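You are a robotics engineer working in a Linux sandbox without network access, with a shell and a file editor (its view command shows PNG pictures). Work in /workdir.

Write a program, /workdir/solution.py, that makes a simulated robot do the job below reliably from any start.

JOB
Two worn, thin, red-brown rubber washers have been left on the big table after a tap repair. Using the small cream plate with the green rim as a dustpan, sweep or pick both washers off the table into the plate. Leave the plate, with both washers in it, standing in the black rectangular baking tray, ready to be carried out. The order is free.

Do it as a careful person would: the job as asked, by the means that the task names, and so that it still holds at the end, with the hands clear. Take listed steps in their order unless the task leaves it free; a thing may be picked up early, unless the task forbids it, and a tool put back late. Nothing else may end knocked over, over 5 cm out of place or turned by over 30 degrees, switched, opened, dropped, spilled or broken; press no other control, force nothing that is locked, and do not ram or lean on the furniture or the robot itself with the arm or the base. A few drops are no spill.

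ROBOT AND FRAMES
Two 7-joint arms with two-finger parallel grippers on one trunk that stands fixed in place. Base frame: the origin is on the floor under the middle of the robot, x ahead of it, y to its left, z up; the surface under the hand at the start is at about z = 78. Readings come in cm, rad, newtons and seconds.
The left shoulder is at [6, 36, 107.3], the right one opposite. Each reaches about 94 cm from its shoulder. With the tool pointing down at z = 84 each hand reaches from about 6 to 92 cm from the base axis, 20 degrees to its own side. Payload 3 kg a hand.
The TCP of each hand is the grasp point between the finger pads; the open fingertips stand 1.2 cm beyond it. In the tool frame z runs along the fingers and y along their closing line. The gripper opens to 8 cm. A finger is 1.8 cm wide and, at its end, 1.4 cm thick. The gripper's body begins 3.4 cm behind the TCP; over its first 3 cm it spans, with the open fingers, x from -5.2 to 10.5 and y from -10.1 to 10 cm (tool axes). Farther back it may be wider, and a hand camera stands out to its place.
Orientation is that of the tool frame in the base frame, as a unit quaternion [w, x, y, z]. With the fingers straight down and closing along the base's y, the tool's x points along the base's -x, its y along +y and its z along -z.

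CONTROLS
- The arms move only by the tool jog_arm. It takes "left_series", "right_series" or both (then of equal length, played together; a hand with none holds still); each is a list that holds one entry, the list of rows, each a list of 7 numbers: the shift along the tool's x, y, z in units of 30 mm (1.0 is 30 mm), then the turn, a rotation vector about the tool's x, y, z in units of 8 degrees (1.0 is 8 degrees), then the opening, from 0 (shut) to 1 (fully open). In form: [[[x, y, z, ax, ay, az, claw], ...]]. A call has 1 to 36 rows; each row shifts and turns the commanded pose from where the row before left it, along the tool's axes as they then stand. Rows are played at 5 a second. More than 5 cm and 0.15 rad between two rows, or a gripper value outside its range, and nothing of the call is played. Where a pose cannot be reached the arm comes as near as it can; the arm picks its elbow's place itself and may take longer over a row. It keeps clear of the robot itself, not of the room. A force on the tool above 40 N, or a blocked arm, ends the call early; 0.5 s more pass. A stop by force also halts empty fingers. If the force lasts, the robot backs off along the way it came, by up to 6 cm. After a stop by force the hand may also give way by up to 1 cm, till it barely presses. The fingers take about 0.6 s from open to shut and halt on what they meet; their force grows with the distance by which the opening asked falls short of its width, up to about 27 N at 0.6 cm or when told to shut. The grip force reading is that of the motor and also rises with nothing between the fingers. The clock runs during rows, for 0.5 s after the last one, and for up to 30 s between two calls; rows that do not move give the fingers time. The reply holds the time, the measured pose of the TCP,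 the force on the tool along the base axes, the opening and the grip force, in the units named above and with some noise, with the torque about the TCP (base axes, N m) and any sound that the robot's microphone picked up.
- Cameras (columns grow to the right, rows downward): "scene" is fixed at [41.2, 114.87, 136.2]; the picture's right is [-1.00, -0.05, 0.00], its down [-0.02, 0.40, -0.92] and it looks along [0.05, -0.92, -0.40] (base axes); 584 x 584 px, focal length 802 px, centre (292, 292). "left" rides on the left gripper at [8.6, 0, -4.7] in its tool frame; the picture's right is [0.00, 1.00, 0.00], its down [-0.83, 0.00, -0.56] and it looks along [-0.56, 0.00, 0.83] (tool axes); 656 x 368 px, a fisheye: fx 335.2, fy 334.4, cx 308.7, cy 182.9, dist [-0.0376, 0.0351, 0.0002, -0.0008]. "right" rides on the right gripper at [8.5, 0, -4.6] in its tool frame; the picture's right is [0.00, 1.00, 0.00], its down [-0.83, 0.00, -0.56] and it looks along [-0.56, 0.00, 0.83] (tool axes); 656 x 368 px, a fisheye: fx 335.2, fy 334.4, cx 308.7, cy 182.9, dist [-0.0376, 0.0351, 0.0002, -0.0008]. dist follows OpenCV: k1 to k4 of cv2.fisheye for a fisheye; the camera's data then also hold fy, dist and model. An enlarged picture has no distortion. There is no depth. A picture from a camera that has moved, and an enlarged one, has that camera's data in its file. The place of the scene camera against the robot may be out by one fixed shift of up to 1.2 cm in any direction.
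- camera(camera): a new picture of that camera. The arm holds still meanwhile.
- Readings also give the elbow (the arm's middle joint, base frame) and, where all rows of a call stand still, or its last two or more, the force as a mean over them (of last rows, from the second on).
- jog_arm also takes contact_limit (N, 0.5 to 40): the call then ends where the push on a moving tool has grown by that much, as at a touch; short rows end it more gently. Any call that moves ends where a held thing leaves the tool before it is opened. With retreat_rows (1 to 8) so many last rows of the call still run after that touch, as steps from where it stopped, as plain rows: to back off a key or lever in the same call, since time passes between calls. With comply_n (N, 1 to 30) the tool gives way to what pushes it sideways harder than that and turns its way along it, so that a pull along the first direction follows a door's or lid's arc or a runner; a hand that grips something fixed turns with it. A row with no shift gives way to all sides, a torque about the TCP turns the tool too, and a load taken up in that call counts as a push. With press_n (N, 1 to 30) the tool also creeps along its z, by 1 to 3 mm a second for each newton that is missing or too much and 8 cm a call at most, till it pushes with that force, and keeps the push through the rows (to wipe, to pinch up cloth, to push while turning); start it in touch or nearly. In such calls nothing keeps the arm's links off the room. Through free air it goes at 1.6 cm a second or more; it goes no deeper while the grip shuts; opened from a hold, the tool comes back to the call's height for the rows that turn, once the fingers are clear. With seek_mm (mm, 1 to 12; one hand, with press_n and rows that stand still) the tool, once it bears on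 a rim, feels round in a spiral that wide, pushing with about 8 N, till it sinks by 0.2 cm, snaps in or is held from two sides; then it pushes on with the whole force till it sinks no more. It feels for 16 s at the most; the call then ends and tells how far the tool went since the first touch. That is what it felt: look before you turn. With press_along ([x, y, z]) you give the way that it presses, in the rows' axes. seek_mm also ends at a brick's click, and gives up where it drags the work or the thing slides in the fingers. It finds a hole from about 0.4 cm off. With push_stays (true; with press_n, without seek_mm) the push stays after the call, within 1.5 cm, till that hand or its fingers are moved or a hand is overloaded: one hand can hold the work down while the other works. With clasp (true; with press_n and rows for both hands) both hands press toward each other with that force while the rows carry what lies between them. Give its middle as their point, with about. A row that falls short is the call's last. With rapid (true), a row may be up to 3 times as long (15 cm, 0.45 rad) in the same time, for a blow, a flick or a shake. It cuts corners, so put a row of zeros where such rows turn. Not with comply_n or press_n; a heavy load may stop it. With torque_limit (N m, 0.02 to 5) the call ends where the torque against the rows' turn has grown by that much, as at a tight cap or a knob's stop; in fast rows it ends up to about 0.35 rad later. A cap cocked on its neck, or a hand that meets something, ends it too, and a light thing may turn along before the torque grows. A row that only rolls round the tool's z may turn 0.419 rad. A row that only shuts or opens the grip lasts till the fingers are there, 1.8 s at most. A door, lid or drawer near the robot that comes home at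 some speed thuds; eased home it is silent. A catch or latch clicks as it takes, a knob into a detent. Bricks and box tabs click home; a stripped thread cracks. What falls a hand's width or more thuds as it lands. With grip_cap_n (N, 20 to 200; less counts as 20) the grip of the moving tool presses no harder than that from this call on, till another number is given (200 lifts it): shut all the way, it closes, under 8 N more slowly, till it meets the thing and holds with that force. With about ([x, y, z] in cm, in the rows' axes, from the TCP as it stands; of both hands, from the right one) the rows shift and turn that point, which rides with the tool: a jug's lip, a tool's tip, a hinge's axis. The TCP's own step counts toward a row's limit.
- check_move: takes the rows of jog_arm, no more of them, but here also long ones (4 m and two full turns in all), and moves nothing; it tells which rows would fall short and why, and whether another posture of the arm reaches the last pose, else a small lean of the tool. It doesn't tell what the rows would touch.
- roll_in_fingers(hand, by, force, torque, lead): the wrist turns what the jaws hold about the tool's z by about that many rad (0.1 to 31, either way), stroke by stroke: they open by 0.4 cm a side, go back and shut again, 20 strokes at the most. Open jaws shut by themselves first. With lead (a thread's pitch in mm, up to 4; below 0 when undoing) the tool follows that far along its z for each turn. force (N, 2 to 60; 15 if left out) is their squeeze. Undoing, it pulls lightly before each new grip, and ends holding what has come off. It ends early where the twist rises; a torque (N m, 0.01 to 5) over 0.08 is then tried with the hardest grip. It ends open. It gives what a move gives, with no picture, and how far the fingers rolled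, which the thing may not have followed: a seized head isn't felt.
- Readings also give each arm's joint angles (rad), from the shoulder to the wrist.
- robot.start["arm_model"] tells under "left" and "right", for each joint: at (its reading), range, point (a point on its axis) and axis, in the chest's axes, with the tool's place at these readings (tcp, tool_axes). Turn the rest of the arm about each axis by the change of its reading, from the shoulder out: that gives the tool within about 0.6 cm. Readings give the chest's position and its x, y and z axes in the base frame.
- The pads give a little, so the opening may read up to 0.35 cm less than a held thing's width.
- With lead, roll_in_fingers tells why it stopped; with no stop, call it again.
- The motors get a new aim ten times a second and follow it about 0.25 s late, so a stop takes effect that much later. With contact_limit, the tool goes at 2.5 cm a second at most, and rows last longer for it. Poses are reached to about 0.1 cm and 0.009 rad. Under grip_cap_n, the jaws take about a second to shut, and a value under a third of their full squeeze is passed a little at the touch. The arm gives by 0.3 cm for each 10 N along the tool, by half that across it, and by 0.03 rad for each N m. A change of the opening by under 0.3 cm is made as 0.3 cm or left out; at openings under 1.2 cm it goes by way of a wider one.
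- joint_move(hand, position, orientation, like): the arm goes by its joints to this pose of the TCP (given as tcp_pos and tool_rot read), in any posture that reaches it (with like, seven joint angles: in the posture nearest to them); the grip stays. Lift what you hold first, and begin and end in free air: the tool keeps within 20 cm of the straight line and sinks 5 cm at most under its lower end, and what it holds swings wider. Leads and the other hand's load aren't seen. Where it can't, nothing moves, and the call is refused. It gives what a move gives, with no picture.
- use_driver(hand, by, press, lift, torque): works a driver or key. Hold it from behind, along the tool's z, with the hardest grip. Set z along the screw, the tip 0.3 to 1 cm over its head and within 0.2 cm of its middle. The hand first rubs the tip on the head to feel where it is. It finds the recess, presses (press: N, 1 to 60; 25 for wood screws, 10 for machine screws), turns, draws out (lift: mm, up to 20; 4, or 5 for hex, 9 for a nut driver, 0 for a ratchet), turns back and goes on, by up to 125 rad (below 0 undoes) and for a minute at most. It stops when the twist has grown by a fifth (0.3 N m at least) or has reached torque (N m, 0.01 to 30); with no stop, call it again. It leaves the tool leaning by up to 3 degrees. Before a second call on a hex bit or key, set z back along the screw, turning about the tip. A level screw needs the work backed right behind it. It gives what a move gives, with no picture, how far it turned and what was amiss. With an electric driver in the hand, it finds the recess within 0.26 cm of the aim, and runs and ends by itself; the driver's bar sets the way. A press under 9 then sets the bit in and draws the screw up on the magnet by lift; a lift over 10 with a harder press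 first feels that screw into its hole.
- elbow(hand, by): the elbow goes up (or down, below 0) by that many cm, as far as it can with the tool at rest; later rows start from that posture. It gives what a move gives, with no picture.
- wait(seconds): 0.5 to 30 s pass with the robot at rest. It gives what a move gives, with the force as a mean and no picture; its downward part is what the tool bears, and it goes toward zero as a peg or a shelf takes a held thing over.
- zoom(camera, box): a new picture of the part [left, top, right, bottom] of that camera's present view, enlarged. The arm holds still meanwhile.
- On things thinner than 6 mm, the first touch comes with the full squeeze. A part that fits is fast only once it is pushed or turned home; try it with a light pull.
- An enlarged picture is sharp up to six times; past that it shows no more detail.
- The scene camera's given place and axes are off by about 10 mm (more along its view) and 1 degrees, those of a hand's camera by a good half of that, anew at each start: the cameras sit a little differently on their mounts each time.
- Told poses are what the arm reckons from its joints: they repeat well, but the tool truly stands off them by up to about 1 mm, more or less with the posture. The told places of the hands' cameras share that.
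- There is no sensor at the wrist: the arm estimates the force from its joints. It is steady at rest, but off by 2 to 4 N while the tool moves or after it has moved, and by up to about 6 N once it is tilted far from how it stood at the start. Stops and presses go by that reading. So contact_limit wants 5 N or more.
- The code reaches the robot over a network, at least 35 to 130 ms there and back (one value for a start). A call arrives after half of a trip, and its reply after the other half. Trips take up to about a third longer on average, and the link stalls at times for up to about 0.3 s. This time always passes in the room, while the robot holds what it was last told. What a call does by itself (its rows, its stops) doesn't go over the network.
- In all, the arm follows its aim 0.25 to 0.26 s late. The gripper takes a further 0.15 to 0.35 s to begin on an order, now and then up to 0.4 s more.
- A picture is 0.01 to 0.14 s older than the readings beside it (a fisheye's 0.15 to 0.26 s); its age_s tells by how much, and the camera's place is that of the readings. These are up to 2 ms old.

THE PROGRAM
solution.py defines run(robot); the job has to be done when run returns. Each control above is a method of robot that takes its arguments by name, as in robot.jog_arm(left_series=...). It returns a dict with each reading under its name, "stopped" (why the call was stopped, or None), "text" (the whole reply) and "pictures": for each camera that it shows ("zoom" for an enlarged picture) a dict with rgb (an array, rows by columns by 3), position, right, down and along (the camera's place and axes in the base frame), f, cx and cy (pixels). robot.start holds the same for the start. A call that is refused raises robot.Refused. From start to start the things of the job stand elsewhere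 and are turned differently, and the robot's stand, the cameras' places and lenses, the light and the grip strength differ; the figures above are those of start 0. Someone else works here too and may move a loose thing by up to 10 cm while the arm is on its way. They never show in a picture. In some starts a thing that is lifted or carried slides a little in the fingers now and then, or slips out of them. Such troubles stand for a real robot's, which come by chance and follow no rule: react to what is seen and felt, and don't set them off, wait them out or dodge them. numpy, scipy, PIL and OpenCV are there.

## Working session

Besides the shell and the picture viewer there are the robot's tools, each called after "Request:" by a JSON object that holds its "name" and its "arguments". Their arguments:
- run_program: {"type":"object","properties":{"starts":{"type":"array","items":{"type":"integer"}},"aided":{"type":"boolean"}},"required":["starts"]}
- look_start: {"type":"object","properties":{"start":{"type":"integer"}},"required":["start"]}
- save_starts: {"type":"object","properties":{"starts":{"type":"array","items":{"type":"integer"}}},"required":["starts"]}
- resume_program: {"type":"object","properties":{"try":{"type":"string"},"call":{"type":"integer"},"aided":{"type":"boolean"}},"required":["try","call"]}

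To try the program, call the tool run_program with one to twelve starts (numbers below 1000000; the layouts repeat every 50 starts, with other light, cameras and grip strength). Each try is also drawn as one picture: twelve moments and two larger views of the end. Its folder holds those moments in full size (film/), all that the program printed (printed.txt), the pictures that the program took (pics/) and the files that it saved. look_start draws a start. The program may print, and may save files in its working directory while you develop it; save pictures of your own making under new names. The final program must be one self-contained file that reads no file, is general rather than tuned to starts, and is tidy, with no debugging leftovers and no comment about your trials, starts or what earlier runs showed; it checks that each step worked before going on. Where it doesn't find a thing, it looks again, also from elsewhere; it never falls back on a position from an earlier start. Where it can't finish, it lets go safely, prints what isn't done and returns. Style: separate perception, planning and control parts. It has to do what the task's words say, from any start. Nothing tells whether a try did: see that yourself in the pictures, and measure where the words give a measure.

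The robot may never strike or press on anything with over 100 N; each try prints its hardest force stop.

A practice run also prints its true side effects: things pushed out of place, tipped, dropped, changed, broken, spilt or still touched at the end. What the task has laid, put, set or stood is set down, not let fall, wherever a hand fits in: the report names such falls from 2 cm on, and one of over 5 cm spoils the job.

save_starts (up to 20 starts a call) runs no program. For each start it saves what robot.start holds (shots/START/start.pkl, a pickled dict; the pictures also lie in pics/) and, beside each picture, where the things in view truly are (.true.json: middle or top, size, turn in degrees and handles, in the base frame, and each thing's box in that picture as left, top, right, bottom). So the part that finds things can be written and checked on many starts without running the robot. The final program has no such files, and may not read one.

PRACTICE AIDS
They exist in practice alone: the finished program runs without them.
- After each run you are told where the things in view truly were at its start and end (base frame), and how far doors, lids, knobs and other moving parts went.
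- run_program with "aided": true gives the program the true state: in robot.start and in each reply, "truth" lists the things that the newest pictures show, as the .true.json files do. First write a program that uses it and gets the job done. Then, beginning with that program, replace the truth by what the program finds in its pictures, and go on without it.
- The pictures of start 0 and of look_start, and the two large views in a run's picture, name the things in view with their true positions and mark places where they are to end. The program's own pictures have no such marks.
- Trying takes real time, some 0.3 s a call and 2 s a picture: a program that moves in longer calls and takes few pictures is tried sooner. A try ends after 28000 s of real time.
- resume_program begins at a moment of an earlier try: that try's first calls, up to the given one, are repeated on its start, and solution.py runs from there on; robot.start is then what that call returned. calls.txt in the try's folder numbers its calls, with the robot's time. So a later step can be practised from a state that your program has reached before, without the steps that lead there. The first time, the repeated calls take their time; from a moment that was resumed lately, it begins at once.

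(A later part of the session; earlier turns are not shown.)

```bash
cd /workdir && ls . src dev runs | head -120 && cat src/a_head.py && cat src/d_control.py
```

```text
.:
dev
pics
runs
shots
solution.py
src
start0

dev:
aided_job.py
e1.py
e2.py
e3.py
e4.py
e5.py
lay.py
lib0.py
lib1.py
m1.png
m2.png
mont.py
rig.py
t.png
tile.py

runs:
003_start5
004_start5
005_start5
006_start5
007_start24
007_start5
008_start24
008_start5
009_start0
009_start1
009_start10
009_start2
009_start21
009_start23
009_start3
009_start8
010_start0
010_start3

src:
a_head.py
c_plan.py
d_control.py
"""Stand the small plate in the baking tray and lay both tap washers in it.

The left hand does the work and looks with its own camera. The hand is too wide to
pinch the plate level, so the plate travels empty: it is pinched by its lip, rolled up
on its foot, carried low and rolled down in the tray. The washers follow one by one.

Lengths are in cm and angles in degrees, in the base frame.
"""
from dataclasses import dataclass, replace

import cv2
import numpy as np
from scipy.optimize import least_squares
from scipy.spatial.transform import Rotation

# The things.
TABLE_Z = 78.0
PLATE_RADIUS, PLATE_HEIGHT = 9.5, 2.4
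PLATE_FOOT_RADIUS, PLATE_FLOOR, PLATE_EDGE_HEIGHT = 5.2, 0.5, 2.0
TRAY_HALF = np.array([17.0, 13.0])
TRAY_HEIGHT, TRAY_FLOOR, TRAY_WALL = 2.5, 0.4, 0.5
WASHER_RADIUS, WASHER_HEIGHT, WASHER_COUNT = 1.2, 0.3, 2

# The robot.
SHOULDER = np.array([6.0, 36.0])
FINGERTIP, FINGER_THICKNESS, FULL_OPENING = 1.2, 1.4, 8.0
TOOL_DOWN = np.diag([-1.0, 1.0, -1.0])
UP = np.array([0.0, 0.0, 1.0])


class Setback(Exception):
    """A step did not work out; the hand is empty and the job may be taken up again."""


# --------------------------------------------------------------------------- geometry

def sin(angle):
    return np.sin(np.radians(angle))


def cos(angle):
    return np.cos(np.radians(angle))


def wrap(angle):
    return (angle + 180.0) % 360.0 - 180.0


def heading(angle):
    """Level unit vector(s) at this angle from the base's x."""
    return np.stack([cos(angle), sin(angle)], axis=-1)


def bearing(xy):
    """The direction in which the left shoulder sees this point."""
    dx, dy = np.asarray(xy)[:2] - SHOULDER
    return float(np.degrees(np.arctan2(dy, dx)))


def at_height(xy, z):
    xy = np.asarray(xy, float)
    return np.concatenate([xy, np.broadcast_to(np.asarray(z, float)[..., None], xy.shape[:-1] + (1,))], axis=-1)


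def distance(a, b):
    return float(np.linalg.norm(np.asarray(a)[:2] - np.asarray(b)[:2]))


@dataclass(frozen=True)
class Pose:
    """A pose of the TCP. With all angles zero the fingers point down and the camera faces ahead."""
    pos: np.ndarray
    yaw: float = 0.0    # where the camera faces; never wrapped, so it keeps track of the wrist's wind-up
    tilt: float = 0.0   # the fingers swing to the camera's left
    lean: float = 0.0   # the fingers swing the way the camera faces

    @property
    def axes(self):
        return Rotation.from_euler("ZXY", [self.yaw, self.tilt, -self.lean], degrees=True).as_matrix() @ TOOL_DOWN

    @staticmethod
    def from_reading(pos, quaternion, near_yaw):
        axes = Rotation.from_quat(np.roll(quaternion, -1)).as_matrix()
        yaw, tilt, pitch = Rotation.from_matrix(axes @ TOOL_DOWN).as_euler("ZXY", degrees=True)
        return Pose(np.array(pos, float), near_yaw + wrap(yaw - near_yaw), tilt, -pitch)

    def shifted(self, by):
        return replace(self, pos=self.pos + by)

    def with_z(self, z):
        return replace(self, pos=at_height(self.pos[:2], z))

    def blend(self, other, share):
        return Pose(*(a + share * (b - a) for a, b in zip(vars(self).values(), vars(other).values())))

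    def span(self, other):
        """Shift and turn on the way to the other pose."""
        turn = np.linalg.norm([other.yaw - self.yaw, other.tilt - self.tilt, other.lean - self.lean])
        return float(np.linalg.norm(other.pos - self.pos)), float(turn)


@dataclass(frozen=True)
class Plate:
    xy: np.ndarray
    base: float     # height of what it stands on


@dataclass(frozen=True)
class Washer:
    xy: np.ndarray
    base: float


@dataclass(frozen=True)
class Tray:
    xy: np.ndarray
    yaw: float      # of the long side
    base: float

    @property
    def axes(self):
        return np.array([heading(self.yaw), heading(self.yaw + 90.0)])

    def room_around(self, xy):
        """Distance from points to the nearest wall's inner face; negative outside."""
        local = (np.asarray(xy) - self.xy) @ self.axes.T
        return np.min(TRAY_HALF - TRAY_WALL - np.abs(local), axis=-1)

    def outline(self, spacing=0.5, spare_corner=0.0):
        """Points along the outer walls and their outward normals."""
        points, normals = [], []
        for axis in (0, 1):
            half = TRAY_HALF[1 - axis] - spare_corner
            run = np.linspace(-half, half, int(2 * half / spacing) + 1)[:, None] * self.axes[1 - axis]
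            for normal in (self.axes[axis], -self.axes[axis]):
                points.append(self.xy + TRAY_HALF[axis] * normal + run)
                normals.append(np.broadcast_to(normal, run.shape))
        return np.vstack(points), np.vstack(normals)


# ---------------------------------------------------------------------------- control

class Hand:
    """Moves one hand through poses by jog rows and keeps its latest readings."""

    MAX_ROWS, ROW_CM, ROW_DEGREES = 36, 3.0, 8.0
    FREE, CAREFUL, SLOW, FEELING = (3.5, 7.0), (1.6, 3.5), (0.4, 1.5), (0.1, 1.0)   # cm and degrees a row
    TOUCH_N = 6.0

    def __init__(self, robot, side):
        self.robot, self.side = robot, side
        self.aim = Pose(np.zeros(3))
        self._read(robot.start)
        self.aim = self.pose
        self.asked_opening = min(self.opening, FULL_OPENING)

    def _read(self, reply):
        self.pose = Pose.from_reading(reply[f"{self.side}_tcp_pos"], reply[f"{self.side}_tool_rot"], self.aim.yaw)
        self.opening = reply[f"{self.side}_opening"]
        self.reply = reply

    def _steps(self, path, pace, ease):
        """Cuts the path into poses, each with its claw value, that lie one row apart."""
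        poses = [self.aim] + list(path)
        rows = [max(shift / pace[0], turn / pace[1], 1e-6) for shift, turn in map(Pose.span, poses, poses[1:])]
        marks = np.concatenate([[0.0], np.cumsum(rows)])
        share = np.linspace(0.0, 1.0, int(np.ceil(marks[-1] * (1.5 if ease else 1.0))) + 1)[1:]
        if ease:
            share = share * share * (3.0 - 2.0 * share)
        places = np.interp(share * marks[-1], marks, np.arange(len(poses)))
        legs = np.minimum(places.astype(int), len(rows) - 1)
        return [poses[leg].blend(poses[leg + 1], place - leg) for leg, place in zip(legs, places)]

    def _series(self, steps, openings):
        rows = []
        for a, b, opening in zip([self.aim] + steps, steps, openings):
            shift = a.axes.T @ (b.pos - a.pos) / self.ROW_CM
            turn = Rotation.from_matrix(a.axes.T @ b.axes).as_rotvec(degrees=True) / self.ROW_DEGREES
            rows.append([*map(float, shift), *map(float, turn), float(opening / FULL_OPENING)])
        return {f"{self.side}_series": [rows]}

    def _play(self, steps, openings=None, **options):
        """Returns whether all steps were reached."""
        openings = np.full(len(steps), self.asked_opening) if openings is None else np.asarray(openings)
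        for part in np.array_split(np.arange(len(steps)), -(-len(steps) // self.MAX_ROWS)):
            chunk = [steps[i] for i in part]
            reply = self.robot.jog_arm(**self._series(chunk, openings[part]), **options)
            self.aim, self.asked_opening = chunk[-1], openings[part[-1]]
            self._read(reply)
            if reply["stopped"] or "out of reach" in reply["text"]:
                short = self.pose.span(self.aim)
                self.aim = self.pose
                if reply["stopped"] or short[0] > 0.5 or short[1] > 3.0:
                    return False
        return True

    def can_follow(self, path):
        for pace in (8.0, 14.0, 25.0, 50.0):
            steps = [a.blend(b, (i + 1) / count) for a, b in zip([self.aim] + path, path)
                     for count in [int(max(a.span(b)[0] / pace, a.span(b)[1] / (2 * pace))) + 1] for i in range(count)]
            if len(steps) <= self.MAX_ROWS:
                break
        return "fall short" not in self.robot.check_move(**self._series(steps, [self.asked_opening] * len(steps)))["text"]

    def move(self, *path, pace=FREE, guarded=False):
        """Follows the path; guarded, it stops at a light touch. Returns whether it arrived."""
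        options = {"contact_limit": self.TOUCH_N} if guarded else {}
        return self._play(self._steps(path, pace, ease=not guarded), **options)

    def settle(self):
        self._read(self.robot.wait(seconds=0.5))

    def set_opening(self, opening):
        self._play([self.aim], [opening])
        self.settle()

    def move_while_opening(self, stages, rows_each=8):
        """Goes through (pose, opening) stages with the arm and the fingers in step."""
        shares = np.arange(1, rows_each + 1) / rows_each
        legs = list(zip(stages, stages[1:]))
        steps = [a.blend(b, share) for (a, _), (b, _) in legs for share in shares]
        openings = [a + share * (b - a) for (_, a), (_, b) in legs for share in shares]
        return self._play([stages[0][0]] + steps, [stages[0][1]] + openings)

    def feel_down(self, lowest):
        """Sinks until it touches; returns the TCP's height there, or None without a touch."""
        self.settle()
        if self.move(self.aim.with_z(lowest), pace=self.FEELING, guarded=True):
            return None
        return self.pose.pos[2]

    def picture(self):
        self.settle()
        return self.robot.camera(camera=self.side)["pictures"][self.side]
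```

```bash
cd /workdir && cat src/c_plan.py && cat dev/rig.py && cat dev/e5.py
```

```text
# --------------------------------------------------------------------------- planning

PINCH_TILT, PINCH_OPENING = 24.0, 3.0     # the hand as it straddles the plate's lip
CARRY_TILT, CARRY_ROLL = 47.0, 28.0       # the hand and the plate once lip and pads lie flush
CARRY_LIFT = 3.8
WASHER_OPENING = 3.8
# The plate's roll about its far foot edge, with the hand's tilt at that roll.
ROLL_UP = ((6.0, 30.0), (15.0, 40.0), (25.0, CARRY_TILT), (CARRY_ROLL, CARRY_TILT))
# The same on the way down, with the opening: the wider it is, the flatter the lower pad may lie.
ROLL_DOWN = ((23.0, 47.0, 1.3), (17.0, 46.0, 4.6), (11.0, 43.0, 8.0), (5.5, 34.0, 8.0), (0.0, 24.0, 8.0))


def hand_gap(pose, opening, points):
    """Least distance from the points to the hand, taken as a few boxes in the tool frame."""
    if len(points) == 0:
        return np.inf
    half = opening / 2
    boxes = np.array([[[-0.9, half, -0.8], [0.9, half + FINGER_THICKNESS, FINGERTIP]],
                      [[-1.0, half, -1.6], [1.0, half + 2.0, -0.8]],
                      [[-1.1, half, -3.4], [1.1, half + 2.7, -1.6]],
                      [[-5.2, 0.0, -10.0], [3.2, 10.2, -3.4]],
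                      [[0.0, 0.0, -10.0], [10.5, 2.2, -3.4]],
                      [[-9.0, 0.0, -28.0], [9.0, 9.0, -10.0]]])
    local = (points - pose.pos) @ pose.axes
    local[:, 1] = np.abs(local[:, 1])
    outside = np.maximum(np.maximum(boxes[:, None, 0] - local, local - boxes[:, None, 1]), 0.0)
    return float(np.linalg.norm(outside, axis=-1).min())


def circle(xy, radius, z, spacing=0.5):
    angles = np.linspace(0.0, 360.0, int(2 * np.pi * radius / spacing) + 1, endpoint=False)
    return at_height(xy + radius * heading(angles), z)


def surface_points(*things):
    """Points on the parts of these things that a hand could run into."""
    points = [np.empty((0, 3))]
    for thing in things:
        if isinstance(thing, Tray):
            edge, normal = thing.outline()
            points += [at_height(edge - inset * normal, thing.base + z)
                       for inset in (0.0, TRAY_WALL) for z in (TRAY_HEIGHT / 2, TRAY_HEIGHT)]
        elif isinstance(thing, Plate):
            points += [circle(thing.xy, radius, thing.base + z)
                       for radius, z in ((PLATE_RADIUS, PLATE_HEIGHT), (8.0, 2.0), (6.5, 1.6))]
        elif isinstance(thing, Washer):
            points.append(circle(thing.xy, WASHER_RADIUS, thing.base + WASHER_HEIGHT))
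        elif thing is not None:
            points.append(thing)
    return np.vstack(points)


def near(points, xy, radius):
    return points[np.linalg.norm(points[:, :2] - xy, axis=1) < radius]


def crowding(gap, enough):
    """Cost of a clearance: nothing from `enough` on, steep towards a touch."""
    return 400.0 * max(0.0, 1.0 - gap / enough) ** 2


def wrist_strain(pose):
    """Cost of the wrist's turn away from the middle of its range."""
    return ((pose.yaw - bearing(pose.pos) + 35.0) / 30.0) ** 2


def view_pose(xy, height, turn=0.0):
    """A pose, fingers down, whose camera has this point of the table in the middle of its picture."""
    yaw = bearing(xy) + turn
    behind = 0.55 * (height + 4.7) - 8.6
    return Pose(at_height(xy - behind * heading(yaw), TABLE_Z + height), yaw)


@dataclass(frozen=True)
class RimHold:
    """A way for the hand to hold a plate by the lip, and the poses that go with it."""
    plate: Plate
    yaw: float
    side: int       # +1: the hand is on the camera's right of the plate

    @property
    def outward(self):
        return heading(self.yaw - 90.0 * self.side)

    def _pose(self, radius, height, tilt):
        return Pose(at_height(self.plate.xy + radius * self.outward, self.plate.base + height), self.yaw, self.side * tilt)

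    def straddle(self):
        """The open fingers round the lip, the lower one just off the table and off the edge."""
        height = 0.12 + (PINCH_OPENING / 2 + FINGER_THICKNESS) * sin(PINCH_TILT) + FINGERTIP * cos(PINCH_TILT)
        radius = PLATE_RADIUS + ((height - PLATE_EDGE_HEIGHT) * sin(PINCH_TILT) - PINCH_OPENING / 2 + 0.35) / cos(PINCH_TILT)
        return self._pose(radius, height, PINCH_TILT)

    def rolled(self, roll, tilt, opening):
        """The plate's edge lies on the lower pad while the plate stands on its far foot edge."""
        arm = PLATE_RADIUS + PLATE_FOOT_RADIUS
        radius = arm * cos(roll) - PLATE_EDGE_HEIGHT * sin(roll) - PLATE_FOOT_RADIUS
        height = arm * sin(roll) + PLATE_EDGE_HEIGHT * cos(roll)
        return self._pose(radius - opening / 2 * cos(tilt), height + opening / 2 * sin(tilt), tilt)

    def roll_up(self):
        return [self.rolled(roll, tilt, np.interp(roll, (0.0, 25.0), (1.9, 0.45))) for roll, tilt in ROLL_UP]

    def aloft(self):
        return self.rolled(CARRY_ROLL, CARRY_TILT, 0.45).shifted(CARRY_LIFT * UP)

    def touch_down(self):
        return [self.rolled(CARRY_ROLL, CARRY_TILT, 0.45), self.rolled(*ROLL_DOWN[0][:2], 0.5)]

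    def roll_down(self):
        """Poses, each with its opening, that let the edge down on the lower pad."""
        return [(self.rolled(*stage), stage[2]) for stage in ROLL_DOWN]

    def let_go(self):
        """Takes the lower finger out from under the lip."""
        aside = self.roll_down()[-1][0].shifted(at_height(0.5 * self.outward, 0.1))
        return [aside, backed_off(aside, 4.0)]

    def strain(self):
        """Cost of a cramped or a stretched arm."""
        wrists = [pose.pos - 21.0 * pose.axes[:, 2] for pose in (self.straddle(), self.aloft())]
        reaches = [distance(wrist, SHOULDER) for wrist in wrists]
        cramped, stretched = max(0.0, 46.0 - min(reaches)), max(0.0, max(reaches) - 62.0)
        return wrist_strain(self.aloft()) + (cramped / 3.0) ** 2 + (stretched / 3.0) ** 2


def backed_off(pose, by):
    return pose.shifted(-by * pose.axes[:, 2])


def rim_holds(plate, sides=(1, -1)):
    return [RimHold(plate, bearing(plate.xy) + turn, side) for side in sides for turn in range(-170, 91, 10)]


def plan_pickups(plate, obstacles):
    """Holds to take the plate by, with their cost, best first."""
    points = near(obstacles, plate.xy, 45.0)

    def cost(hold):
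        poses = [hold.straddle(), backed_off(hold.straddle(), 4.0)] + hold.roll_up()
        return hold.strain() + crowding(min(hand_gap(pose, PINCH_OPENING, points) for pose in poses), 2.5)
    return sorted(((cost(hold), hold) for hold in rim_holds(plate)), key=lambda pair: pair[0])


def landing_spot(tray):
    """The tray's middle, or as far towards the shoulder as the hand needs to reach into the plate."""
    toward = -heading(bearing(tray.xy)) @ tray.axes.T
    free = TRAY_HALF - TRAY_WALL - PLATE_RADIUS - (2.5, 2.3)
    for pull in np.arange(0.0, 12.0, 0.5):
        xy = tray.xy + np.clip(pull * toward, -free, free) @ tray.axes
        if distance(xy, SHOULDER) < 77.0:
            break
    return xy


def plan_landings(tray, side, obstacles):
    """Holds to set the plate down by, with their cost, best first."""
    plate = Plate(landing_spot(tray), tray.base + TRAY_FLOOR)
    points = near(surface_points(tray, obstacles), plate.xy, 45.0)

    def cost(hold):
        stages = hold.roll_down() + [(hold.let_go()[0], FULL_OPENING)]
        gap = min(hand_gap(pose, opening, points) for pose, opening in stages)
        far_edge = plate.xy - (PLATE_RADIUS + 0.6) * hold.outward
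        return hold.strain() + crowding(gap, 0.6) + crowding(tray.room_around(far_edge), 3.5)
    return sorted(((cost(hold), hold) for hold in rim_holds(plate, [side])), key=lambda pair: pair[0])


def plan_washer_grasps(washer, obstacles):
    """Poses with the fingertips on the ground on both sides of the washer, best first."""
    points = near(obstacles, washer.xy, 25.0)
    pos = at_height(washer.xy, washer.base + FINGERTIP)
    poses = [Pose(pos, bearing(washer.xy) + turn) for turn in range(-130, 71, 10)]
    return sorted(poses, key=lambda pose: wrist_strain(pose) + crowding(hand_gap(pose, WASHER_OPENING, points), 1.5))


def plan_washer_drops(plate, obstacles):
    """Poses that lay a held washer on a free part of the plate's floor, best first."""
    points = near(surface_points(obstacles), plate.xy, 25.0)
    ahead = bearing(plate.xy)
    spots = [plate.xy + radius * heading(ahead + angle) for radius in (1.8, 2.8) for angle in range(0, 360, 30)]
    poses = [Pose(at_height(xy, plate.base + PLATE_FLOOR + FINGERTIP), ahead + turn)
             for xy in spots for turn in (-90, -60, -30, 0, 30)]

    def cost(pose):
        held = circle(pose.pos[:2], WASHER_RADIUS, pose.pos[2] - FINGERTIP)
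        gap = min(hand_gap(pose, 3.2, points), np.linalg.norm(held[:, None] - points, axis=-1).min(initial=np.inf))
        stretched = max(0.0, distance(pose.pos, SHOULDER) - 76.0)
        return wrist_strain(pose) + crowding(gap, 0.9) + 3.0 * distance(pose.pos, plate.xy) + 3.0 * stretched ** 2
    return sorted(poses, key=cost)


import builtins
_f = open('log.txt', 'w')
def log(*a): builtins.print(*a, file=_f, flush=True)
def tplate(hand):
    t = [t for t in hand.reply['truth'] if t['name'] == 'small plate'][0]
    ext = t['foot_top_z'][1] - t['foot_top_z'][0]
    phi = np.degrees(np.arcsin(min(1, ext / np.hypot(19, 2.4))) - np.arctan2(2.4, 19))
    return np.array(t['centre']), phi, t
def state(hand, hold):
    c, phi, t = tplate(hand)
    u = at_height(hold.outward, 0.0)
    E = c + (9.5 * cos(phi) - 0.85 * sin(phi)) * u + (9.5 * sin(phi) + 0.85 * cos(phi)) * UP
    A = hand.pose.axes
    loc = (E - hand.pose.pos) @ A
    yo = loc[1] * np.sign(A[:, 1] @ u)
    d = (c[:2] - hold.plate.xy) @ hold.outward
    return f"[φ{phi:.0f} θ{abs(hand.pose.tilt):.0f} w{hand.opening:.1f} s{1.2 - loc[2]:.2f} g{hand.opening / 2 - yo:.1f} d{d:.1f}]"
def pad_pose(hold, roll, tilt, opening, s=1.2, inward=0.0):
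    p = hold.rolled(roll, tilt, opening)
    return p.shifted((s - 1.2) * p.axes[:, 2] - at_height(inward * hold.outward, 0.0))
def straddle(hold, tilt, opening, gap=0.35, floor=0.12):
    h = floor + (opening / 2 + FINGER_THICKNESS) * sin(tilt) + FINGERTIP * cos(tilt)
    r = PLATE_RADIUS + ((h - PLATE_EDGE_HEIGHT) * sin(tilt) - opening / 2 + gap) / cos(tilt)
    return hold._pose(r, h, tilt)
def approach(hand, hold, tilt, opening, **k):
    hand.set_opening(opening)
    g = straddle(hold, tilt, opening, **k)
    hand.move(backed_off(g, 4).shifted(4 * UP), backed_off(g, 3))
    hand.move(g, pace=hand.SLOW, guarded=True)
    return g
def leave(hand, hold):
    if hand.asked_opening < 2.5: hand.set_opening(3.4)
    a = hand.aim.shifted(at_height(0.5 * hold.outward, 0.1))
    hand.move(a, backed_off(a, 4), backed_off(a, 4).shifted(5 * UP), pace=hand.CAREFUL)
def begin(robot):
    hand, other = Hand(robot, 'left'), Hand(robot, 'right')
    other.move(other.aim.shifted([-8, 0, 3]), Pose(np.array([28.0, -42.0, 116.0])))
    return hand
def new_hold(hand, turn, side=1):
    c, _, t = tplate(hand)
    h = RimHold(Plate(c[:2], 78.0), bearing(c) + turn, side)
    return h, f"relyaw {wrap(h.yaw - t['yaw']) % 90:.0f}"
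def run(robot):
    hand = begin(robot)
    for variant, turn in (('A', -50), ('B', -50), ('C', -50), ('A', -42), ('B', -42), ('C', -42)):
        hold, info = new_hold(hand, turn)
        out = []
        if variant == 'A':
            approach(hand, hold, 24, 3.0); out.append(state(hand, hold))
            hand.set_opening(0); out.append(state(hand, hold) + f"F{hand.reply['left_grip_force']}")
            for roll, tilt in ((2, 26), (4, 28), (6, 30), (10, 35), (15, 40), (25, 47)):
                ok = hand.move(hold.rolled(roll, tilt, np.interp(roll, (0, 25), (1.9, 0.45))), pace=hand.SLOW); out.append(state(hand, hold))
                if not ok: break
        else:
            if variant == 'B': stages = [(0, 40, 8), (5, 42, 6.5), (10, 44, 5), (16, 46, 3.3), (22, 48, 1.6)]
            else: stages = [(0, 29, 3.0), (5, 35, 3.0), (10, 42, 3.0), (16, 47, 3.0), (22, 49, 1.6)]
            g = approach(hand, hold, stages[0][1], stages[0][2]); out.append(state(hand, hold))
            prev = (g, stages[0][2])
            for st in stages[1:]:
                nxt = (pad_pose(hold, *st, s=1.3), st[2])
                hand.move_while_opening([prev, nxt], 5); prev = nxt; out.append(state(hand, hold))
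            hand.set_opening(0); out.append(state(hand, hold))
            ok = hand.opening > 0.2
        if ok:
            hand.move(hold.rolled(28, 47, 0.45), hold.rolled(28, 47, 0.45).shifted(1.0 * UP), pace=hand.SLOW); out.append('AIR' + state(hand, hold))
            for roll, tilt in ((25, 47), (20, 46), (15, 43), (11, 39), (7, 34)):
                ok = hand.move(hold.rolled(roll, tilt, np.interp(roll, (0, 25), (1.5, 0.45))), pace=hand.SLOW); out.append(state(hand, hold))
                if not ok: break
        log(variant, info, ' '.join(out))
        leave(hand, hold)
```

```bash
cd /workdir && cat runs/010_start0/log.txt; echo; cat runs/010_start3/log.txt; ls runs/010_start0 runs/010_start0/film; cat dev/aided_job.py; cat dev/lay.py
```

```text
A relyaw 21 [φ0 θ24 w3.0 s1.37 g0.4 d0.0] [φ1 θ25 w2.0 s1.40 g-0.0 d-0.0]F27.5 [φ3 θ27 w1.7 s1.29 g0.0 d-0.1] [φ0 θ28 w0.0 s-0.42 g0.1 d-1.8]
B relyaw 17 [φ0 θ40 w8.0 s0.98 g0.3 d0.0] [φ2 θ42 w6.5 s0.38 g-0.0 d-0.8] [φ0 θ44 w5.0 s-0.93 g-1.4 d-1.2] [φ0 θ46 w3.3 s-1.47 g-2.8 d-1.2] [φ0 θ48 w1.6 s-1.85 g-4.4 d-1.2] [φ0 θ48 w0.0 s-1.84 g-5.2 d-1.2]
C relyaw 16 [φ0 θ29 w3.0 s1.15 g0.4 d0.0] [φ2 θ35 w3.0 s0.56 g-0.0 d-0.5] [φ8 θ42 w3.0 s0.39 g0.1 d-0.9] [φ0 θ47 w3.0 s-1.57 g-2.9 d-1.2] [φ0 θ49 w1.6 s-1.82 g-4.3 d-1.2] [φ0 θ49 w0.0 s-1.82 g-5.1 d-1.2]
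A relyaw 22 [φ0 θ24 w3.0 s1.29 g0.4 d0.0] [φ1 θ25 w2.0 s1.32 g-0.1 d0.0]F27.0 [φ3 θ27 w1.6 s1.22 g0.0 d-0.2] [φ3 θ28 w1.1 s0.69 g0.0 d-0.6] [φ6 θ31 w1.0 s0.75 g0.2 d-0.8] [φ11 θ35 w0.8 s0.90 g0.4 d-0.9] [φ18 θ40 w0.6 s0.94 g0.7 d-1.1] [φ31 θ47 w0.4 s0.84 g1.4 d-1.6] AIR[φ41 θ47 w0.4 s0.69 g2.0 d-1.5] [φ32 θ47 w0.4 s0.81 g1.4 d-1.5] [φ25 θ47 w0.5 s0.85 g1.0 d-1.3] [φ18 θ44 w0.5 s0.77 g0.7 d-1.2] [φ13 θ39 w0.6 s0.65 g0.4 d-1.1] [φ7 θ35 w0.6 s0.44 g0.2 d-1.0]
B relyaw 21 [φ0 θ40 w8.0 s1.01 g0.4 d0.0] [φ4 θ42 w6.5 s0.63 g0.2 d-0.7] [φ0 θ44 w5.0 s-1.00 g-1.2 d-1.3] [φ0 θ46 w3.3 s-1.60 g-2.7 d-1.3] [φ0 θ48 w1.6 s-1.96 g-4.3 d-1.3] [φ0 θ48 w0.0 s-1.96 g-5.1 d-1.3]
C relyaw 22 [φ0 θ29 w3.0 s1.13 g0.3 d0.0] [φ3 θ35 w3.0 s0.52 g0.0 d-0.6] [φ9 θ42 w3.0 s0.37 g0.3 d-1.1] [φ0 θ47 w3.0 s-1.80 g-2.6 d-1.6] [φ0 θ49 w1.6 s-2.06 g-4.2 d-1.6] [φ0 θ49 w0.0 s-2.07 g-5.0 d-1.6]

A relyaw 8 [φ0 θ24 w3.0 s1.33 g0.4 d0.0] [φ0 θ25 w1.9 s1.24 g-0.2 d-0.1]F28.0 [φ1 θ27 w1.4 s0.95 g-0.3 d-0.3] [φ0 θ28 w0.0 s-0.22 g-0.1 d-1.5]
B relyaw 11 [φ0 θ40 w8.0 s1.03 g0.3 d0.0] [φ2 θ42 w6.5 s0.58 g-0.1 d-0.5] [φ0 θ44 w5.0 s-0.96 g-1.3 d-1.2] [φ0 θ46 w3.4 s-1.48 g-2.8 d-1.2] [φ0 θ48 w1.6 s-1.81 g-4.4 d-1.2] [φ0 θ48 w0.0 s-1.81 g-5.2 d-1.2]
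C relyaw 12 [φ0 θ29 w3.0 s1.19 g0.4 d0.0] [φ2 θ35 w3.0 s0.38 g-0.2 d-0.5] [φ0 θ42 w3.0 s-1.03 g-1.3 d-1.1] [φ0 θ47 w3.0 s-1.46 g-2.9 d-1.1] [φ0 θ49 w1.6 s-1.68 g-4.4 d-1.1] [φ0 θ49 w0.0 s-1.67 g-5.2 d-1.1]
A relyaw 20 [φ0 θ24 w3.0 s1.29 g0.4 d0.0] [φ1 θ25 w2.0 s1.35 g-0.0 d-0.0]F27.7 [φ2 θ27 w1.6 s1.04 g-0.1 d-0.1] [φ0 θ28 w0.0 s-0.43 g0.2 d-1.8]
B relyaw 9 [φ0 θ40 w8.0 s1.02 g0.3 d0.0] [φ2 θ42 w6.5 s0.59 g-0.1 d-0.5] [φ0 θ44 w5.0 s-0.92 g-1.4 d-1.1] [φ0 θ46 w3.3 s-1.52 g-2.8 d-1.1] [φ0 θ48 w1.6 s-1.80 g-4.5 d-1.1] [φ0 θ48 w0.0 s-1.79 g-5.3 d-1.1]
C relyaw 11 [φ0 θ29 w3.0 s1.16 g0.4 d0.0] [φ2 θ35 w3.0 s0.53 g-0.1 d-0.4] [φ8 θ42 w3.0 s0.37 g0.0 d-0.9] [φ0 θ47 w3.0 s-1.37 g-3.0 d-1.0] [φ0 θ49 w1.6 s-1.64 g-4.5 d-1.0] [φ0 θ49 w0.0 s-1.64 g-5.3 d-1.0]
runs/010_start0:
calls.txt
film
film.png
log.txt
pics
printed.txt
solution.py

runs/010_start0/film:
00_0s.png
01_12s.png
02_24s.png
03_41s.png
04_53s.png
05_66s.png
06_78s.png
07_90s.png
08_101s.png
09_121s.png
10_134s.png
11_142s.png
import pickle, time
LOG = []
import builtins
_f = open('log.txt', 'w')
def print(*a):
    builtins.print(*a, file=_f, flush=True)
    if str(a[0]).startswith('!!'): builtins.print(str(a)[:150])
def T(hand, name):
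    return [t for t in hand.reply.get('truth', []) if t['name'] == name]
class World:
    def __init__(self): self.t = {}
    def take(self, reply):
        seen = {}
        for t in reply.get('truth', []):
            if 'size' in t: seen.setdefault(t['name'], []).append(t)
        for k, v in seen.items():
            if k == 'tap washer' and len(v) < 2 and k in self.t and len(self.t[k]) == 2:
                old = self.t[k]; i = int(np.argmin([distance(o['centre'], v[0]['centre']) for o in old])); old[i] = v[0]
            else: self.t[k] = v
    def plate(self): t = self.t['small plate'][0]; return Plate(np.array(t['centre'][:2]), t['centre'][2] - 1.2)
    def tray(self): t = self.t['baking tray'][0]; return Tray(np.array(t['centre'][:2]), t['yaw'], 78.0)
    def washers(self): return [Washer(np.array(t['centre'][:2]), t['foot_top_z'][0]) for t in self.t['tap washer']]
    def clutter(self):
        c = np.array(self.t['cork'][0]['centre'][:2]); b = np.array(self.t['empty carboy'][0]['centre'][:2])
        return np.vstack([circle(c, r, z) for r in (1, 2.2) for z in (79, 80.5)] + [circle(b, 14, z, 2) for z in range(80, 125, 4)])
    def line(self):
        return ' '.join(f"{k.split()[-1]}{t['centre']}/{t['tilt']}" for k in ('small plate', 'baking tray', 'tap washer', 'cork') for t in self.t.get(k, []))

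def run(robot):
    W = World(); W.take(robot.start)
    hand, other = Hand(robot, 'left'), Hand(robot, 'right')
    def say(tag):
        W.take(hand.reply)
        print(f"{tag:10s} t={hand.reply['time']:.0f} err={np.round(hand.pose.pos - hand.aim.pos, 2)} w={hand.opening} g={hand.reply['left_grip_force']} q={np.round(hand.reply['left_joint angles'], 1)} {(hand.reply['stopped'] or '')[:60]}\n      {W.line()}")
    def shot(tag):
        hand.settle(); r = robot.camera(camera='left'); pic = r['pictures']['left']; hand.reply['truth'] = r['truth']; say(tag)
        LOG.append(dict(tag=tag, pic={k: v for k, v in pic.items()}, truth=pickle.loads(pickle.dumps(W.t)), pose=(hand.pose.pos, hand.pose.yaw, hand.pose.tilt, hand.pose.lean), opening=hand.opening))
    def go(*p, **k):
        if not hand.move(*p, **k): print('!! move failed', [l for l in hand.reply['text'].split('\n') if 'reach' in l or 'stopped' in l])
    try:
        other.move(other.aim.shifted([-8, 0, 3]), Pose(np.array([28.0, -42.0, 116.0])))
        go(Pose(np.array([50.0, 8.0, 120.0]), 0, 0, -20)); shot('survey0')
        go(Pose(np.array([42.0, 40.0, 120.0]), 0, 0, -20)); shot('survey1')
        go(view_pose(W.tray().xy, 36.0)); shot('tray')
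        for turn, h in ((40, 24), (-20, 21), (-80, 20)):
            go(view_pose(W.plate().xy, h, turn)); shot('plate')
        t0 = time.process_time()
        obstacles = surface_points(W.tray(), W.clutter(), *W.washers())
        picks = plan_pickups(W.plate(), obstacles)
        lands = {s: plan_landings(W.tray(), s, W.clutter()) for s in (1, -1)}
        pairs = sorted(((a + b + abs(p.yaw - l.yaw) / 30, p, l) for a, p in picks[:12] for b, l in lands[p.side][:6]), key=lambda x: x[0])
        print('plan time', time.process_time() - t0)
        for n, (c, p, l) in enumerate(pairs):
            pre = backed_off(p.straddle(), 4.0)
            path = [pre.shifted(8 * UP), pre, p.straddle()] + p.roll_up() + [p.aloft(), l.aloft()] + l.touch_down() + [q for q, _ in l.roll_down()]
            if hand.can_follow(path): break
        print('pair', n, round(c, 1), 'side', p.side, 'turns', round(p.yaw - bearing(p.plate.xy)), round(l.yaw - bearing(l.plate.xy)), 'land', l.plate.xy)
        hand.set_opening(PINCH_OPENING)
        go(pre.shifted(8 * UP), pre); shot('pre')
        if distance(W.plate().xy, p.plate.xy) > 0.5:
            print('!! plate moved'); p = replace(p, plate=W.plate()); pre = backed_off(p.straddle(), 4.0); go(pre); shot('pre')
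        go(p.straddle(), pace=hand.SLOW, guarded=True); say('straddle')
        hand.set_opening(0); say('shut')
        go(*p.roll_up(), pace=hand.SLOW); say('rolled')
        go(p.aloft(), pace=hand.CAREFUL); shot('aloft')
        go(p.aloft().blend(l.aloft(), 0.5), pace=hand.CAREFUL); shot('midway')
        go(l.aloft(), pace=hand.CAREFUL); shot('over')
        if distance(landing_spot(W.tray()), l.plate.xy) > 0.5:
            print('!! tray moved'); l = plan_landings(W.tray(), p.side, W.clutter())[0][1]; go(l.aloft(), pace=hand.CAREFUL); shot('over')
        go(*l.touch_down(), pace=hand.SLOW); say('down')
        rd = l.roll_down()
        for a, b in zip(rd, rd[1:]):
            if not hand.move_while_opening([a, b]): print('!! roll down', hand.reply['stopped'])
            say('roll')
        go(*l.let_go(), pace=hand.SLOW); say('free')
        go(hand.aim.shifted(6 * UP), view_pose(l.plate.xy, 30.0)); shot('placed')
        for i in range(2):
            w = max(W.washers(), key=lambda w: distance(w.xy, W.plate().xy))
            for attempt in range(3):
                rest = [x for x in W.washers() if distance(x.xy, w.xy) > 0.5]
                g = plan_washer_grasps(w, surface_points(W.tray(), W.plate(), W.clutter(), *rest))[0]
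                hand.set_opening(WASHER_OPENING)
                go(g.shifted(12 * UP)); shot('washer_hi')
                go(g.shifted(3.2 * UP)); shot('washer_lo')
                w2 = max(W.washers(), key=lambda w: distance(w.xy, W.plate().xy))
                if min(distance(x.xy, w.xy) for x in W.washers()) < 0.3: break
                print('!! washer moved'); w = w2
            go(g.shifted(0.8 * UP), pace=hand.SLOW, guarded=True)
            print('touch', hand.feel_down(g.pos[2] - 0.6))
            hand.set_opening(0); say('pinch')
            go(g.shifted(3.6 * UP), pace=hand.CAREFUL); shot('held')
            rest = [x for x in W.washers() if distance(x.xy, w.xy) > 1.5]
            d = plan_washer_drops(W.plate(), surface_points(W.tray(), W.plate(), W.clutter(), *rest))[0]
            top = d.with_z(hand.aim.pos[2])
            go(top.shifted(at_height(-8 * heading(top.yaw), 0)), pace=hand.CAREFUL); shot('before')
            go(top, pace=hand.CAREFUL); shot('above')
            go(d.shifted(0.8 * UP), pace=hand.SLOW, guarded=True)
            print('touch', hand.feel_down(d.pos[2] - 0.6))
            hand.set_opening(3.2); go(top, pace=hand.CAREFUL)
            go(top.shifted(8 * UP), view_pose(W.plate().xy, 24.0)); shot('laid')
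    finally:
        for e in LOG: e['pic']['rgb'] = cv2.imencode('.png', e['pic']['rgb'])[1]
        pickle.dump(LOG, open('log.pkl', 'wb'))
import pickle, json, glob, os, sys
import numpy as np
lo=int(sys.argv[1]) if len(sys.argv)>1 else 0
for s in sorted(int(x) for x in os.listdir('shots')):
    if s<lo: continue
    d=pickle.load(open(f'shots/{s}/start.pkl','rb'))
    T={}
    for c in ('scene','left','right'):
        for t in json.load(open(f'shots/{s}/pics/000_{c}.true.json'))['things']:
            if 'size' not in t: 
                print('   ??',str(t)[:200]); continue
            T[(t['name'],tuple(t['centre']))]=t
    out=[]
    for k in sorted(T):
        t=T[k]
        if t['name'] in('baking tray','cork','empty carboy','small plate','tap washer'):
            out.append(f"{t['name'].split()[-1]}({t['centre'][0]:.0f},{t['centre'][1]:.0f}"+(f",{t['yaw']:.0f}°" if t['name'] in('baking tray','cork') else '')+')')
    print(s,' '.join(out),'cam',np.round(d['pictures']['scene']['position']), d['chest position'][2])
```

```bash
cd /workdir && ls shots/0 shots/0/pics; cat shots/0/pics/*scene.true.json | head -c 5000
```

```text
shots/0:
pics
start.pkl

shots/0/pics:
000_left.json
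000_left.png
000_left.true.json
000_right.json
000_right.png
000_right.true.json
000_scene.json
000_scene.png
000_scene.true.json
{"time_s": 0.0, "things": [{"name": "tap washer", "centre": [57.6, 4.8, 78.1], "size": [2.4, 2.3, 0.3], "yaw": -25.0, "tilt": 0, "foot_top_z": [78.0, 78.3], "box": [222, 352, 238, 361]}, {"name": "small plate", "centre": [37.0, -21.6, 79.2], "size": [19.0, 19.0, 2.4], "yaw": -133.0, "tilt": 0, "foot_top_z": [78.0, 80.4], "box": [305, 260, 410, 302]}, {"name": "tap washer", "centre": [63.8, -14.4, 78.1], "size": [2.4, 2.3, 0.3], "yaw": 45.0, "tilt": 0, "foot_top_z": [78.0, 78.3], "box": [201, 303, 214, 310]}, {"name": "baking tray", "centre": [73.0, 16.0, 79.2], "size": [34.0, 26.0, 2.5], "yaw": -53.0, "tilt": 0, "foot_top_z": [78.0, 80.5], "box": [0, 318, 250, 481]}, {"name": "empty carboy", "centre": [72.4, -40.0, 103.0], "size": [28.6, 23.8, 50.0], "yaw": 103.0, "tilt": 0, "foot_top_z": [78.0, 128.0], "box": [102, 16, 242, 272]}, {"name": "cork", "centre": [65.7, -9.1, 79.2], "size": [2.4, 2.4, 4.2], "yaw": 45.0, "tilt": 90, "foot_top_z": [77.7, 80.6], "box": [180, 304, 205, 324]}, {"name": "carboy cap", "centre": [72.8, -41.7, 127.0], "size": [6.2, 6.0, 2.8], "yaw": 45.0, "tilt": 0, "foot_top_z": [125.6, 128.4], "box": [144, 0, 178, 17]}]}
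```

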